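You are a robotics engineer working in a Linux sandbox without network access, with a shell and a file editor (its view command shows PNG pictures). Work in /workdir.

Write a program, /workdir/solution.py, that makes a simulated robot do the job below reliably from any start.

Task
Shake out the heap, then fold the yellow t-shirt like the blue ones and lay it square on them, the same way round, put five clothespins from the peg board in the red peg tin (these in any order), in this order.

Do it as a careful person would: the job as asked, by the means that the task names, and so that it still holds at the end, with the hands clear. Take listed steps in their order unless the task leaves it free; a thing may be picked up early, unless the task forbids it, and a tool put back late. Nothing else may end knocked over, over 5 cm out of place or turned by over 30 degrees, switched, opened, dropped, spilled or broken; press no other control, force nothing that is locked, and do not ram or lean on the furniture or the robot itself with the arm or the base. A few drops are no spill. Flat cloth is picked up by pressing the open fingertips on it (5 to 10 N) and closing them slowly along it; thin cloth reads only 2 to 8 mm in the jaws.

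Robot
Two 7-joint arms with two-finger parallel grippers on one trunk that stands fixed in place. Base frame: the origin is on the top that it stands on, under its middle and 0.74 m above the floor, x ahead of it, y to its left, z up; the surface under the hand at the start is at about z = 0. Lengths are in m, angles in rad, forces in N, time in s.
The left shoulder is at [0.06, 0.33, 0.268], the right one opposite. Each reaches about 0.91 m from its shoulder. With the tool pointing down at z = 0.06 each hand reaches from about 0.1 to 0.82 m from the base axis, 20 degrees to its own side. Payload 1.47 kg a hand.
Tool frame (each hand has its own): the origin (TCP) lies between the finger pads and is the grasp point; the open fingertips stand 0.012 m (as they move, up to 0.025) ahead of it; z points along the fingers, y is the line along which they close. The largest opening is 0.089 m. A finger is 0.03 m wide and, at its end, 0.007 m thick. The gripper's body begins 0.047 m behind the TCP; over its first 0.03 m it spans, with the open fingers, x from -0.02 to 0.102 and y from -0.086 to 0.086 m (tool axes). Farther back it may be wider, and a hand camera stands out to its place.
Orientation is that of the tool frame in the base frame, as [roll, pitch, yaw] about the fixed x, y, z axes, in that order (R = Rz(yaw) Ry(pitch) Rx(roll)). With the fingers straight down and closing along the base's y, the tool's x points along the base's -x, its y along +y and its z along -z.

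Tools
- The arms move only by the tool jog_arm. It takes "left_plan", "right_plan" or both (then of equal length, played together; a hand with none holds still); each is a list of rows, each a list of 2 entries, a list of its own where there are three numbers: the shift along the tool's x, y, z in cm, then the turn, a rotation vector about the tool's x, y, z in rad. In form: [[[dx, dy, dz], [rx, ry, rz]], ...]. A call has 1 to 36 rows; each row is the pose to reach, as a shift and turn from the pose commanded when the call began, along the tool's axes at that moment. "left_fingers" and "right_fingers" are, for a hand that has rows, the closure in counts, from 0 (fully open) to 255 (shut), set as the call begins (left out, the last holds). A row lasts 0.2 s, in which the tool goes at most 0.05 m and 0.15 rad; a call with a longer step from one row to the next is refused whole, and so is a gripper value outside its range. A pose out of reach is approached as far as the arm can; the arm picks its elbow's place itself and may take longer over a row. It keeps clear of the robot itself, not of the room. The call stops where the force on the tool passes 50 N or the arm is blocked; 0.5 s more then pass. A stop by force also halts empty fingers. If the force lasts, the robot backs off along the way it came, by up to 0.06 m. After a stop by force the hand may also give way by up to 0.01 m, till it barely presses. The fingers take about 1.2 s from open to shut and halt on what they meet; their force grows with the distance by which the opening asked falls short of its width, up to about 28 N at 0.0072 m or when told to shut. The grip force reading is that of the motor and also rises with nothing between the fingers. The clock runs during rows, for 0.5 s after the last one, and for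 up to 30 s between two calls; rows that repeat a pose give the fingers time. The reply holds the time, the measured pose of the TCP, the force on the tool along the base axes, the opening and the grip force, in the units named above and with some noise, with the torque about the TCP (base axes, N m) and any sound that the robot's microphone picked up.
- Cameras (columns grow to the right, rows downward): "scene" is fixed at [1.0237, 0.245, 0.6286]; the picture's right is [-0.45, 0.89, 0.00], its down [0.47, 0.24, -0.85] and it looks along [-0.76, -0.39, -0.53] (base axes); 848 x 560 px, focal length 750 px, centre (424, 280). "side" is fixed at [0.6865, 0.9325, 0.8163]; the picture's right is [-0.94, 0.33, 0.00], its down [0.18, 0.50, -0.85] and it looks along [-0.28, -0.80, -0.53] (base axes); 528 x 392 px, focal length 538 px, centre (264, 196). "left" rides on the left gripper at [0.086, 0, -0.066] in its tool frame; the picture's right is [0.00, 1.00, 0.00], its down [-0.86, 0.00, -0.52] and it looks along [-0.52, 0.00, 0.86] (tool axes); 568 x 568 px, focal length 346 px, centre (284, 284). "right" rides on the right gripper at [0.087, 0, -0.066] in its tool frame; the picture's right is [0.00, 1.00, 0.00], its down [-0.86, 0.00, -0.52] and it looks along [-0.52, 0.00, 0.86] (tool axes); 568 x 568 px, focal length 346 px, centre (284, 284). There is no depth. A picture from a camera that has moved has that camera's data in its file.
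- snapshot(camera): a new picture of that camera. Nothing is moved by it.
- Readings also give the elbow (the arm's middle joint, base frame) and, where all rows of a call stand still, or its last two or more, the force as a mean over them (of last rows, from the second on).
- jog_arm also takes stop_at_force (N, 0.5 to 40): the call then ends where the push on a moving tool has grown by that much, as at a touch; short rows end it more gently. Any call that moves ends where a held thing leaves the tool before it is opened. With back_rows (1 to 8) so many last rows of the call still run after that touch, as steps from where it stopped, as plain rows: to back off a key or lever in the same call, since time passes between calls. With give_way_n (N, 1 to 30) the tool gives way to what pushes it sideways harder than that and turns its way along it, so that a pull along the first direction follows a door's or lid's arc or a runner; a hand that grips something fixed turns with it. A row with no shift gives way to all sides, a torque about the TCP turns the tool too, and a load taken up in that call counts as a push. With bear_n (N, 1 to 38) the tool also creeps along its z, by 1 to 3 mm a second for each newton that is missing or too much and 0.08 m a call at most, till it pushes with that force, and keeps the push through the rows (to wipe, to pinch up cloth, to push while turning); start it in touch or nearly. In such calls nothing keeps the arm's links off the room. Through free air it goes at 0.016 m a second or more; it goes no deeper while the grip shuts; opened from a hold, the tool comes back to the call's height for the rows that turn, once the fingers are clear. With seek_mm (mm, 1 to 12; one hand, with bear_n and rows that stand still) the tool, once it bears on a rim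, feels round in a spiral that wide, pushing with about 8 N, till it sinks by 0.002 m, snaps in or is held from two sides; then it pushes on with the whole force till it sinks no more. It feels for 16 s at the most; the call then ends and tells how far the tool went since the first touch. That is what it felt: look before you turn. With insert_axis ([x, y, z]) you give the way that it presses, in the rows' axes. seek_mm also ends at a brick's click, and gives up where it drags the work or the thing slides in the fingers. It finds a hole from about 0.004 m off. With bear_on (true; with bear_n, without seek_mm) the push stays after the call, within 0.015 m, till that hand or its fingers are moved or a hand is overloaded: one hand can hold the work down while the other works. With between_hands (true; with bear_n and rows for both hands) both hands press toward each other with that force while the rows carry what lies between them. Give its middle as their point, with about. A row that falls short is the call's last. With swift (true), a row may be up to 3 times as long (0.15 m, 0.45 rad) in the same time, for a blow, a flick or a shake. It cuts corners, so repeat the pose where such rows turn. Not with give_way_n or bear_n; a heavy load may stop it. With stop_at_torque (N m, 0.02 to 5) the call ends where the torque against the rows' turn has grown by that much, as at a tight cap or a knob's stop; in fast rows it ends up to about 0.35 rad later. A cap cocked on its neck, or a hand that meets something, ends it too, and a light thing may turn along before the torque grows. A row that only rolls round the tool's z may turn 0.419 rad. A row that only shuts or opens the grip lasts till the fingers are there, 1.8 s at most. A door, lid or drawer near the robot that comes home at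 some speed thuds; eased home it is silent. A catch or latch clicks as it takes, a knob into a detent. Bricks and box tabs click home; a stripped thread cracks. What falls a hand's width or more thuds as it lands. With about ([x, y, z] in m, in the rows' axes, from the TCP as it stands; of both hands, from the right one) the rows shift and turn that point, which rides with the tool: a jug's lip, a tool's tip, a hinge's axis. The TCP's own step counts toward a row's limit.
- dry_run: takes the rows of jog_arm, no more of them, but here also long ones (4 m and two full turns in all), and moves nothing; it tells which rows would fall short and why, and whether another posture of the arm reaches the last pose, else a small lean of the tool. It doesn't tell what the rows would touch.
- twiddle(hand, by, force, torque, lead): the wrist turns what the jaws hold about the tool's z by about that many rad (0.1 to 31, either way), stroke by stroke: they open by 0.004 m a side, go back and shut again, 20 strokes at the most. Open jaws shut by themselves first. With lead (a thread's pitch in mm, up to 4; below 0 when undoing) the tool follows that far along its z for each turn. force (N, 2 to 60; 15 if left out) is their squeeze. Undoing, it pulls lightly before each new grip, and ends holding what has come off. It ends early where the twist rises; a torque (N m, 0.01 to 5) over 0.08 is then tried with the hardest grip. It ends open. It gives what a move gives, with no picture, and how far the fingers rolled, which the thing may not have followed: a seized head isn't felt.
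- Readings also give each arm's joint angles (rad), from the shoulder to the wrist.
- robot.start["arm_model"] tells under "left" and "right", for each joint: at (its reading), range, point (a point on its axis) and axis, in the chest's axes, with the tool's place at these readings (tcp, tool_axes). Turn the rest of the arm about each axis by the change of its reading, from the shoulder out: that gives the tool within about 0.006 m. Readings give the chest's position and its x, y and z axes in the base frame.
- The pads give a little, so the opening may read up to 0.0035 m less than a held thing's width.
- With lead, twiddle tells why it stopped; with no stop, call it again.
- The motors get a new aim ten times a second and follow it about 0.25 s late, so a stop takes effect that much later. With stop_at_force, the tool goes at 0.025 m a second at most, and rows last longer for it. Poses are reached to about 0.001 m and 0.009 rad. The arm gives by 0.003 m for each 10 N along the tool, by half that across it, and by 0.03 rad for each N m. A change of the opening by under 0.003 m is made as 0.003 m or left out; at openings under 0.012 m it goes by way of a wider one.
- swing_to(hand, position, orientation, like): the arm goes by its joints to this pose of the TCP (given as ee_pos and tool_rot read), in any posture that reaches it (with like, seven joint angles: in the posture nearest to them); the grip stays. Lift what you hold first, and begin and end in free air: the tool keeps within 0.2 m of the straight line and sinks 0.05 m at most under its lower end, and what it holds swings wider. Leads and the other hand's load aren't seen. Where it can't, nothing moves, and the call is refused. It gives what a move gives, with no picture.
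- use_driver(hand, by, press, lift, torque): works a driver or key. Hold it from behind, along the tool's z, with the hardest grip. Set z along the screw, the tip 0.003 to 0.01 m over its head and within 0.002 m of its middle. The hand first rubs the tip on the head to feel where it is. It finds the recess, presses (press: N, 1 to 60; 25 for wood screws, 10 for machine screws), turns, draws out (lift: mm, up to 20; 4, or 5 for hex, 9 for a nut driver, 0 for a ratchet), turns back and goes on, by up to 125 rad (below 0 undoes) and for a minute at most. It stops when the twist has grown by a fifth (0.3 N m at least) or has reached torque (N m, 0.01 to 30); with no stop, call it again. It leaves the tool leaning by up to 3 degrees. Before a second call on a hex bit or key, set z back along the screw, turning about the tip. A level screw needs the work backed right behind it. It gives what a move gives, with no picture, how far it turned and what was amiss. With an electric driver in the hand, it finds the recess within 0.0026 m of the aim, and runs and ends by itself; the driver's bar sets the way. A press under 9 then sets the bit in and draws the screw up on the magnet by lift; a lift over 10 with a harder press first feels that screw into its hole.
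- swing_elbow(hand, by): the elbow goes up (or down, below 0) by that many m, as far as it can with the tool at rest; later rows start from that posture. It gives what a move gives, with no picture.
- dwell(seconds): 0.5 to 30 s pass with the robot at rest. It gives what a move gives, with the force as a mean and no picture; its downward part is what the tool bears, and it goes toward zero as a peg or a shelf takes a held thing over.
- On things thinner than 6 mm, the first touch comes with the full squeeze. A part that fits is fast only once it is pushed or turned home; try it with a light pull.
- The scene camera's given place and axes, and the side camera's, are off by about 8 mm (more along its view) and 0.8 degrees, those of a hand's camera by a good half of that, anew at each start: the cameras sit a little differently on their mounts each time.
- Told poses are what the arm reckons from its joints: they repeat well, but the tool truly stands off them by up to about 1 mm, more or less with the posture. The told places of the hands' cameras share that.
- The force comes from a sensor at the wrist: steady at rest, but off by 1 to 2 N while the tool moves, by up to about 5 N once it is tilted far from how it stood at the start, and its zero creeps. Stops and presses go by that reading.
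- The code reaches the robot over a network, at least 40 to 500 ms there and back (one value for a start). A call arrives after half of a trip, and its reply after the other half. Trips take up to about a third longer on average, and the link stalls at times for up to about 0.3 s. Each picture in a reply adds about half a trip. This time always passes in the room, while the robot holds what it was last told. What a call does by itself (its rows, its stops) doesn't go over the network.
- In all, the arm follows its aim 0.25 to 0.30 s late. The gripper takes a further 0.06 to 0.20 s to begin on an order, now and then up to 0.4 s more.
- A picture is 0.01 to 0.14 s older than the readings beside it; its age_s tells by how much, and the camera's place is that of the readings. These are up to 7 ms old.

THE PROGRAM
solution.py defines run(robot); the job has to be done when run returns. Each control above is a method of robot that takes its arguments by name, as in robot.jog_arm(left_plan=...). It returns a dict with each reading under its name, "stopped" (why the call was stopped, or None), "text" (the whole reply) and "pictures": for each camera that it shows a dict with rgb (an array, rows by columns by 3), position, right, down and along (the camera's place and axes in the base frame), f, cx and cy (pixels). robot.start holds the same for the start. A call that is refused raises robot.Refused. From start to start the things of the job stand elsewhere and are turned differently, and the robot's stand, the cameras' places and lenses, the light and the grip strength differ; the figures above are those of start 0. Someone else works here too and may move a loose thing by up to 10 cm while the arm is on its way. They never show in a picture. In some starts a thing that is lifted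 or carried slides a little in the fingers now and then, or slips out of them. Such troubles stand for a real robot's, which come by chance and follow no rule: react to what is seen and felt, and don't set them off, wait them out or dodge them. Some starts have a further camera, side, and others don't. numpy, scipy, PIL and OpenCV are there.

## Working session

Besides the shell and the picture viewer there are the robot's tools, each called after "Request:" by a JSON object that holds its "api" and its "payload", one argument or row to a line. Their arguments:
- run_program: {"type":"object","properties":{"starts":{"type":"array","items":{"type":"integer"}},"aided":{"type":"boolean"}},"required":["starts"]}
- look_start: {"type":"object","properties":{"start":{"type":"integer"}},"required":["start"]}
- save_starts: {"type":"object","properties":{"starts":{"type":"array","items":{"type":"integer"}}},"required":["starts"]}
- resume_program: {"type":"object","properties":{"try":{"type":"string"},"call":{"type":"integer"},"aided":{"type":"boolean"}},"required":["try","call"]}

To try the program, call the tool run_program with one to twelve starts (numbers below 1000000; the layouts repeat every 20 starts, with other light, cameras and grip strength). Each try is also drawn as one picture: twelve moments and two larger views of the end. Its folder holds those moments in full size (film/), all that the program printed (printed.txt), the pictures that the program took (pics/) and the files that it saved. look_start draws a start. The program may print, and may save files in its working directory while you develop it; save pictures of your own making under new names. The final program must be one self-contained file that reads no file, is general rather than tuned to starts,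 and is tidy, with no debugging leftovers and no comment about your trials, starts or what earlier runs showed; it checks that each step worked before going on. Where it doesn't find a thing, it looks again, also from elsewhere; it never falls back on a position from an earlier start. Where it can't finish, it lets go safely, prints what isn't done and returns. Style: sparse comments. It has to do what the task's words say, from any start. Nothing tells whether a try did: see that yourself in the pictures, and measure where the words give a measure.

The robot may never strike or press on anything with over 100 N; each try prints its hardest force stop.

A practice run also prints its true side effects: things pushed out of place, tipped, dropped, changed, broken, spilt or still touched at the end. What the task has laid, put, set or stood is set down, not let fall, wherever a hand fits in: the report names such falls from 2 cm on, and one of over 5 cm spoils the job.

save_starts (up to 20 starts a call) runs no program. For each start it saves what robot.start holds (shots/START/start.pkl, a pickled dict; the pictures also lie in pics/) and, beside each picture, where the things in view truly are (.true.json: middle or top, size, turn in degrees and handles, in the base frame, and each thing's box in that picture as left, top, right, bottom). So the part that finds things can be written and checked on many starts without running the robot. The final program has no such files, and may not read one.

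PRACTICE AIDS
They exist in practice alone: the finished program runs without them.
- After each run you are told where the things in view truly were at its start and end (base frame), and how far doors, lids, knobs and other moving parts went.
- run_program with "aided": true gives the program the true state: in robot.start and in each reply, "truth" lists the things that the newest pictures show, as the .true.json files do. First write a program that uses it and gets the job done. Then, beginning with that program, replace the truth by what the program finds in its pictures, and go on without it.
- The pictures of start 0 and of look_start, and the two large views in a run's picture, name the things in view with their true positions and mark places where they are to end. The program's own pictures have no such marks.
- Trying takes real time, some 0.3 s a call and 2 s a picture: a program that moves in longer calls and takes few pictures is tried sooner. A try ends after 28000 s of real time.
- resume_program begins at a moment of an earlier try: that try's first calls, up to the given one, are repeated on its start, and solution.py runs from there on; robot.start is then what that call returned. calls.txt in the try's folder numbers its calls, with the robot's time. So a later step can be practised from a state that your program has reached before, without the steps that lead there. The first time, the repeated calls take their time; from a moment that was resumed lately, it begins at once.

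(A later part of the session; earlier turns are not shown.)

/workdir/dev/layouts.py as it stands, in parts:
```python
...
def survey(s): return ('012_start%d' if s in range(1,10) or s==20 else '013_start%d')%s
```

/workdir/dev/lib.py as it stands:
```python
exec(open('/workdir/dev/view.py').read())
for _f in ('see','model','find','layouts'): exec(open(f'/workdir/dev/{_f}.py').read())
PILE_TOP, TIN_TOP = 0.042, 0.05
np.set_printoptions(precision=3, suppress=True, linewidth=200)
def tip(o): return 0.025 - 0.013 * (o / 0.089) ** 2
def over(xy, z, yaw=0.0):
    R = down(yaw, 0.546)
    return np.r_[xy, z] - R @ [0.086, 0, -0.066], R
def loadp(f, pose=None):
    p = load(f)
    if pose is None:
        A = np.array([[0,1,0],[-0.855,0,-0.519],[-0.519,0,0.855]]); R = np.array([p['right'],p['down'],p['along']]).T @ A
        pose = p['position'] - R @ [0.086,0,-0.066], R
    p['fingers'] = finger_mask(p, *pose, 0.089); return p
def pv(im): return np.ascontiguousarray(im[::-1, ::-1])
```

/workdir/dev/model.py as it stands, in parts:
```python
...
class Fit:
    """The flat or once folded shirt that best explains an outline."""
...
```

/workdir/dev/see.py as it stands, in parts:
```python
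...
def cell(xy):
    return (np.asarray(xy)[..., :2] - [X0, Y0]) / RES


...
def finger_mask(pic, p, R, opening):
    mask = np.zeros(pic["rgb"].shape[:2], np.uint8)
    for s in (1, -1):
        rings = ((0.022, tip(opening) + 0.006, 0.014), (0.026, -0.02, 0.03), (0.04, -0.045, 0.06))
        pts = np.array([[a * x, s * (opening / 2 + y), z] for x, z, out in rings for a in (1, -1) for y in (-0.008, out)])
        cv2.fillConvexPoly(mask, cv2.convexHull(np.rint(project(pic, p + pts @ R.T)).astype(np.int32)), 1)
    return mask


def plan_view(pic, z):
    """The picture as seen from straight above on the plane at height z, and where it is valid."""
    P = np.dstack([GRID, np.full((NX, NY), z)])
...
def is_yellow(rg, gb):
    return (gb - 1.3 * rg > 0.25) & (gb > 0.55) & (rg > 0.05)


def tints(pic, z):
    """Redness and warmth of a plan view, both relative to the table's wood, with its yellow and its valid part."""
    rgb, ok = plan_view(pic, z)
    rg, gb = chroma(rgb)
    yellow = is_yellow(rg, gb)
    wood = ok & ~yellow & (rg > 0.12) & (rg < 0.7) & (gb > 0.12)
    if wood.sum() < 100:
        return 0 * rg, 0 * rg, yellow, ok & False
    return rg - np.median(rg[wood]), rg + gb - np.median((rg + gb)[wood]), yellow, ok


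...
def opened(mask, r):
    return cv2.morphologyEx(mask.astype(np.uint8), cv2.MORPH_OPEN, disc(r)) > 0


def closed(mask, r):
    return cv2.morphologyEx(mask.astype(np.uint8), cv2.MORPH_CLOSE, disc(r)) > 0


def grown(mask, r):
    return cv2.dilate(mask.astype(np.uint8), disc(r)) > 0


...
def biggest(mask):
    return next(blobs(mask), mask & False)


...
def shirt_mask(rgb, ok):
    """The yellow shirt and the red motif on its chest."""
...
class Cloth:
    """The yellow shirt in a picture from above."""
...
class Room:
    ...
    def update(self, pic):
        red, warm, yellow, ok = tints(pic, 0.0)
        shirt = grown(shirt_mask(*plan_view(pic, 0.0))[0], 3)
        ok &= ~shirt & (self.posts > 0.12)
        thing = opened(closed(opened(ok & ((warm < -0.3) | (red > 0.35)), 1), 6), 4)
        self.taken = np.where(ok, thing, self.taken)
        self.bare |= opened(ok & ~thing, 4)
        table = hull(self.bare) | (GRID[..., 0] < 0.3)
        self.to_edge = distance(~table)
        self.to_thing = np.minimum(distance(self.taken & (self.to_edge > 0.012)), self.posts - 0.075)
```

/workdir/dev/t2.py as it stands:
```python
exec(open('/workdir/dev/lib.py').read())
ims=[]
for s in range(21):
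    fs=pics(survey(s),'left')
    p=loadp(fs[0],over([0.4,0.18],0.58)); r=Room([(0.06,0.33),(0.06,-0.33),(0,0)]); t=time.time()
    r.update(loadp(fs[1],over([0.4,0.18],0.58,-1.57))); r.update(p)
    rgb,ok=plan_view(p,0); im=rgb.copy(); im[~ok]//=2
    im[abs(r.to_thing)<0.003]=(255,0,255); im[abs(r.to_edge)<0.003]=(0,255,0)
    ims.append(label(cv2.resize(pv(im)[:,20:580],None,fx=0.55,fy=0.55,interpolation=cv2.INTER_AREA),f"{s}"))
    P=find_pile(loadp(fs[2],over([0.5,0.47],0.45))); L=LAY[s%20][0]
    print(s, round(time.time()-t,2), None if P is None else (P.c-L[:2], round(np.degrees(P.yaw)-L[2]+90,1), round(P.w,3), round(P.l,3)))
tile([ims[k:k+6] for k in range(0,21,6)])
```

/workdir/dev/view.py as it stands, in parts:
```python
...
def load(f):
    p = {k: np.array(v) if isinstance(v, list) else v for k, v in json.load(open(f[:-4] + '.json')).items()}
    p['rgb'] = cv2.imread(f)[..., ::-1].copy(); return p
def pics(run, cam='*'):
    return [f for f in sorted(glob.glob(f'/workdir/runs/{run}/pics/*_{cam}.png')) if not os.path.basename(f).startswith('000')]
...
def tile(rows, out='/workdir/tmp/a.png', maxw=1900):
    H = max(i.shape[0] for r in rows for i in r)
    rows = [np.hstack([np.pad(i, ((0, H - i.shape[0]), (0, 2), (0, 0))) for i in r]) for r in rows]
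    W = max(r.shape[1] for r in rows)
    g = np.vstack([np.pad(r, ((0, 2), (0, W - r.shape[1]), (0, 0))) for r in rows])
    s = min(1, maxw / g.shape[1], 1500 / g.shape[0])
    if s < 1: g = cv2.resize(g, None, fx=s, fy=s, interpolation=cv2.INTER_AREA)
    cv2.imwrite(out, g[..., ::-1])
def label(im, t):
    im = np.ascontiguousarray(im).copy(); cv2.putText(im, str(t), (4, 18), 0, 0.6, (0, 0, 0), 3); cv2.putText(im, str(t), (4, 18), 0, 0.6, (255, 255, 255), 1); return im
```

View /workdir/tmp/a.png

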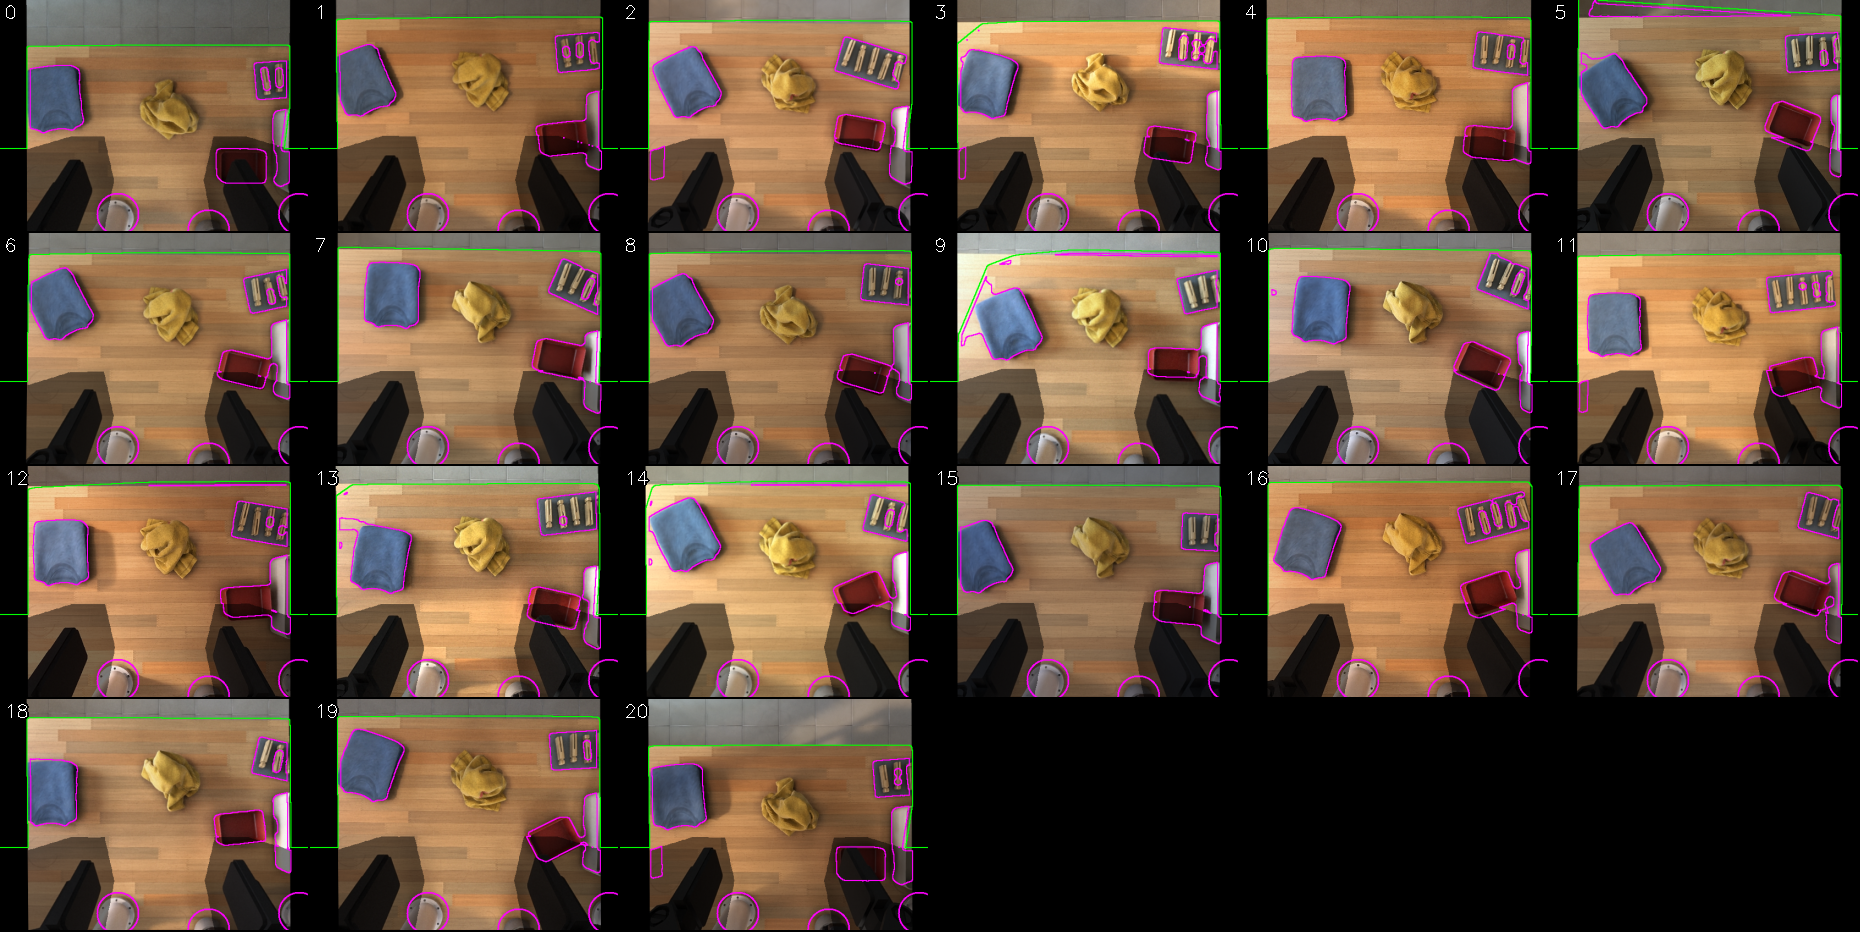

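```bash
cd /workdir/dev; python3 - <<'E'
s=open('see.py').read()
s=s.replace("""astype(np.int32)), 1)
    return mask
""","""astype(np.int32)), 1)
    red = cv2.GaussianBlur(pic["rgb"][..., 0], (0, 0), 1)
    mask &= grown(closed(red < 0.55 * np.percentile(red, 70), 5), 3)
    mask[-40:] = 1
    return mask
""")
s=s.replace("""        thing = opened(closed(opened(ok & ((warm < -0.3) | (red > 0.35)), 1), 6), 4)
        self.taken = np.where(ok, thing, self.taken)
        self.bare |= opened(ok & ~thing, 4)
""","""        glare = rgb[..., 0] > 240
        thing = ndi.binary_fill_holes(opened(closed(opened(ok & ((warm < -0.3 - 0.2 * glare) | (red > 0.35)), 1), 6), 4))
        self.taken = np.where(ok, thing, self.taken)
        self.bare |= biggest(opened(ok & ~thing, 6))
""").replace("""        red, warm, yellow, ok = tints(pic, 0.0)
        shirt = grown(shirt_mask(*plan_view(pic, 0.0))[0], 3)
        ok &= ~shirt & (self.posts > 0.12)
""","""        rgb, red, warm, ok = tints(pic, 0.0)
        ok &= ~grown(shirt_mask(rgb, ok)[0], 3) & (self.posts > 0.12)
""")
s=s.replace('''    """Redness and warmth of a plan view, both relative to the table's wood, with its yellow and its valid part."""''','''    """A plan view, its redness and warmth relative to the table's wood, and its valid part."""''')
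s=s.replace("""    yellow = is_yellow(rg, gb)
    wood = ok & ~yellow &""","""    wood = ok & ~is_yellow(rg, gb) &""").replace("return 0 * rg, 0 * rg, yellow, ok & False","return rgb, 0 * rg, 0 * rg, ok & False").replace("return rg - np.median(rg[wood]), rg + gb - np.median((rg + gb)[wood]), yellow, ok","return rgb, rg - np.median(rg[wood]), rg + gb - np.median((rg + gb)[wood]), ok")
open('see.py','w').write(s)
s=open('find.py').read()
s=s.replace("red, warm, yellow, ok = tints","_, red, warm, ok = tints")
open('find.py','w').write(s)
E
python3 t2.py | grep -c None; cp ../tmp/a.png ../tmp/b.png
cat > showfit.py <<'E'
exec(open('/workdir/dev/lib.py').read())
def px(p): return np.rint(cell(p)[...,::-1]).astype(np.int32)
def show(c,F,t):
    im=c.rgb.copy()
    for p in F.parts: cv2.polylines(im,[px(p)],True,(0,255,255),1)
    for k,p in enumerate(F.keys): cv2.circle(im,tuple(px(p).tolist()),4,(0,0,255) if k<2 else (255,0,255),-1)
    return label(im[50:370,210:540][::-1,::-1],t)
if __name__=='__main__':
  ims=[]
  for r in sorted(glob.glob('/workdir/runs/006_*')):
    r=os.path.basename(r)
    for f in pics(r,'left')[1:]:
        if (r[9:],os.path.basename(f)[:3]) in [('1','066'),('12','067'),('3','081'),('3','107'),('3','018'),('7','018')]: continue
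        c=Cloth(loadp(f)); t=time.time(); F=Fit(c); t=time.time()-t
        ims.append(show(c,F,f'{r[9:]} {F.score:.2f} fl{Fit(c,True).score:.2f} A{c.area:.3f} {t:.1f}s'))
  tile([ims[k:k+6] for k in range(0,len(ims),6)])
E
python3 showfit.py
```

```text
6
```

View /workdir/tmp/a.png

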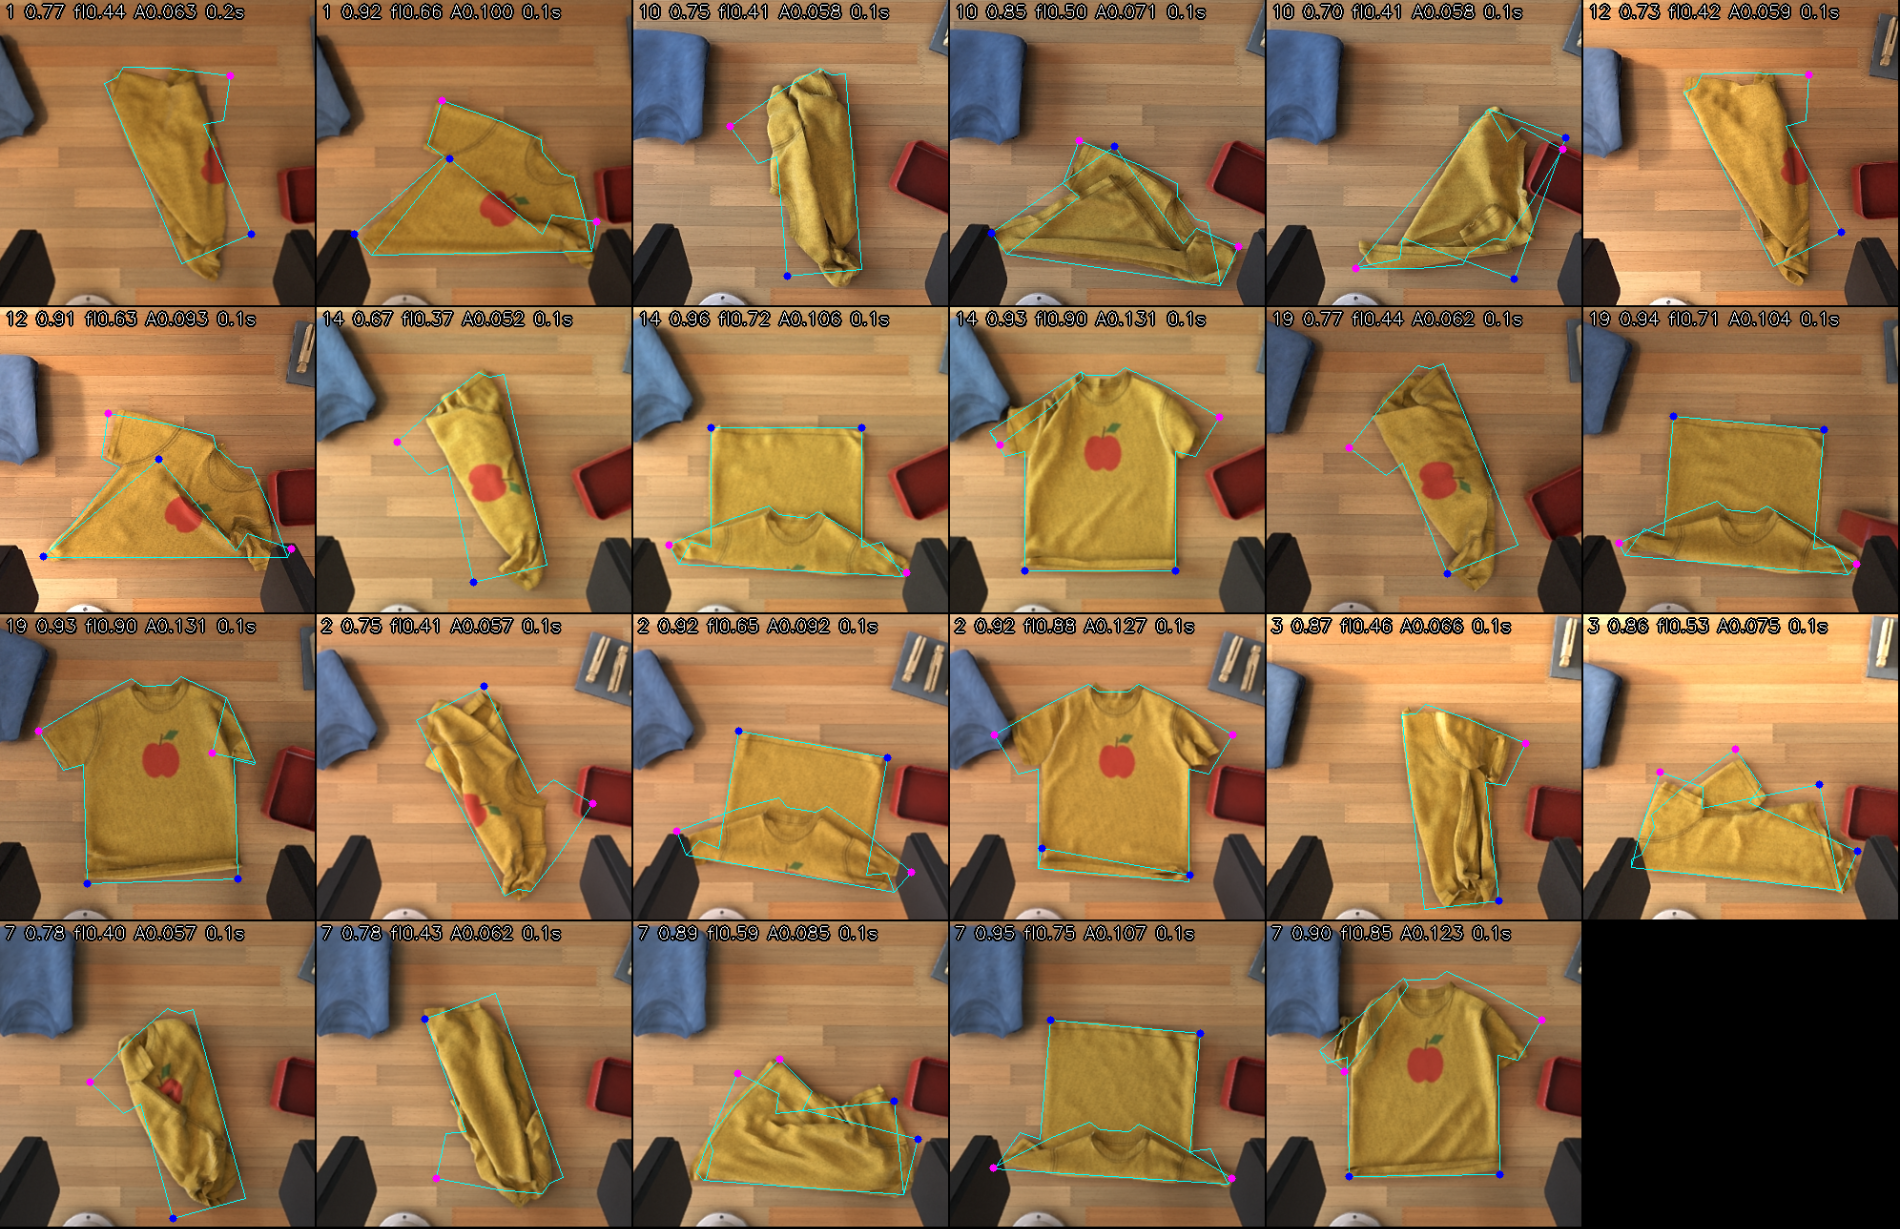

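```bash
cd /workdir/dev; cat > t2.py <<'E'
exec(open('/workdir/dev/lib.py').read())
ims=[]
for s in (2,7,9,13,15,16):
    fs=pics(survey(s),'right')
    p=loadp(fs[0]); ims.append(label(p['rgb'][60:460],s))
tile([ims[k:k+3] for k in range(0,6,3)])
E
python3 t2.py; python3 -c "
import pickle
for t in pickle.load(open('/workdir/runs/012_start2/truth.pkl','rb')): print(t)"
```

```text
{'name': 'yellow t-shirt', 'centre': [0.531, 0.143, 0.032], 'corners': [[0.648, 0.191, 0.008], [0.575, 0.242, 0.002], [0.431, 0.072, 0.003], [0.478, 0.042, 0.003]], 'top_z': 0.111, 'own_corners': [[0.535, 0.064, 0.001], [0.527, 0.136, 0.001], [0.629, 0.192, 0.001], [0.454, 0.088, 0.001]], 'lies_open': 0.2, 'neck': [0.554, 0.228, 0.006]}
{'name': 'clothespin', 'centre': [0.601, -0.207, 0.016], 'size': [0.096, 0.016, 0.016], 'yaw': -20.0, 'tilt': 0, 'foot_top_z': [0.008, 0.024]}
{'name': 'peg tin', 'top': [0.361, -0.105, 0.004], 'size': [0.144, 0.104], 'yaw': 80.0}
{'name': 'clothespin', 'centre': [0.594, -0.254, 0.016], 'size': [0.096, 0.016, 0.016], 'yaw': -13.0, 'tilt': 0, 'foot_top_z': [0.008, 0.024]}
{'name': 'clothespin', 'centre': [0.62, -0.163, 0.016], 'size': [0.096, 0.016, 0.016], 'yaw': 164.0, 'tilt': 0, 'foot_top_z': [0.008, 0.024]}
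{'name': 'clothespin', 'centre': [0.63, -0.117, 0.016], 'size': [0.096, 0.016, 0.016], 'yaw': -15.0, 'tilt': 0, 'foot_top_z': [0.008, 0.024]}
{'name': 'clothespin', 'centre': [0.649, -0.074, 0.016], 'size': [0.096, 0.016, 0.016], 'yaw': 159.0, 'tilt': 0, 'foot_top_z': [0.008, 0.024]}
{'name': 'red peg tin', 'centre': [0.361, -0.105, 0.025], 'size': [0.15, 0.11, 0.05], 'yaw': 80.0, 'tilt': 0, 'foot_top_z': [0.0, 0.05]}
{'name': 'washing tub', 'centre': [0.316, -0.322, 0.035], 'size': [0.27, 0.17, 0.07], 'yaw': -2.0, 'tilt': 0, 'foot_top_z': [0.0, 0.07]}
{'name': 'folded blue t-shirt', 'centre': [0.534, 0.5, 0.031], 'size': [0.189, 0.229, 0.021], 'yaw': 116.0, 'tilt': 0, 'foot_top_z': [0.021, 0.042]}
{'name': 'folded blue t-shirt', 'centre': [0.532, 0.51, 0.01], 'size': [0.189, 0.229, 0.021], 'yaw': 113.0, 'tilt': 0, 'foot_top_z': [-0.002, 0.022]}
{'name': 'peg board', 'centre': [0.618, -0.163, 0.004], 'size': [0.13, 0.24, 0.008], 'yaw': -17.0, 'tilt': 0, 'foot_top_z': [0.0, 0.008]}
```

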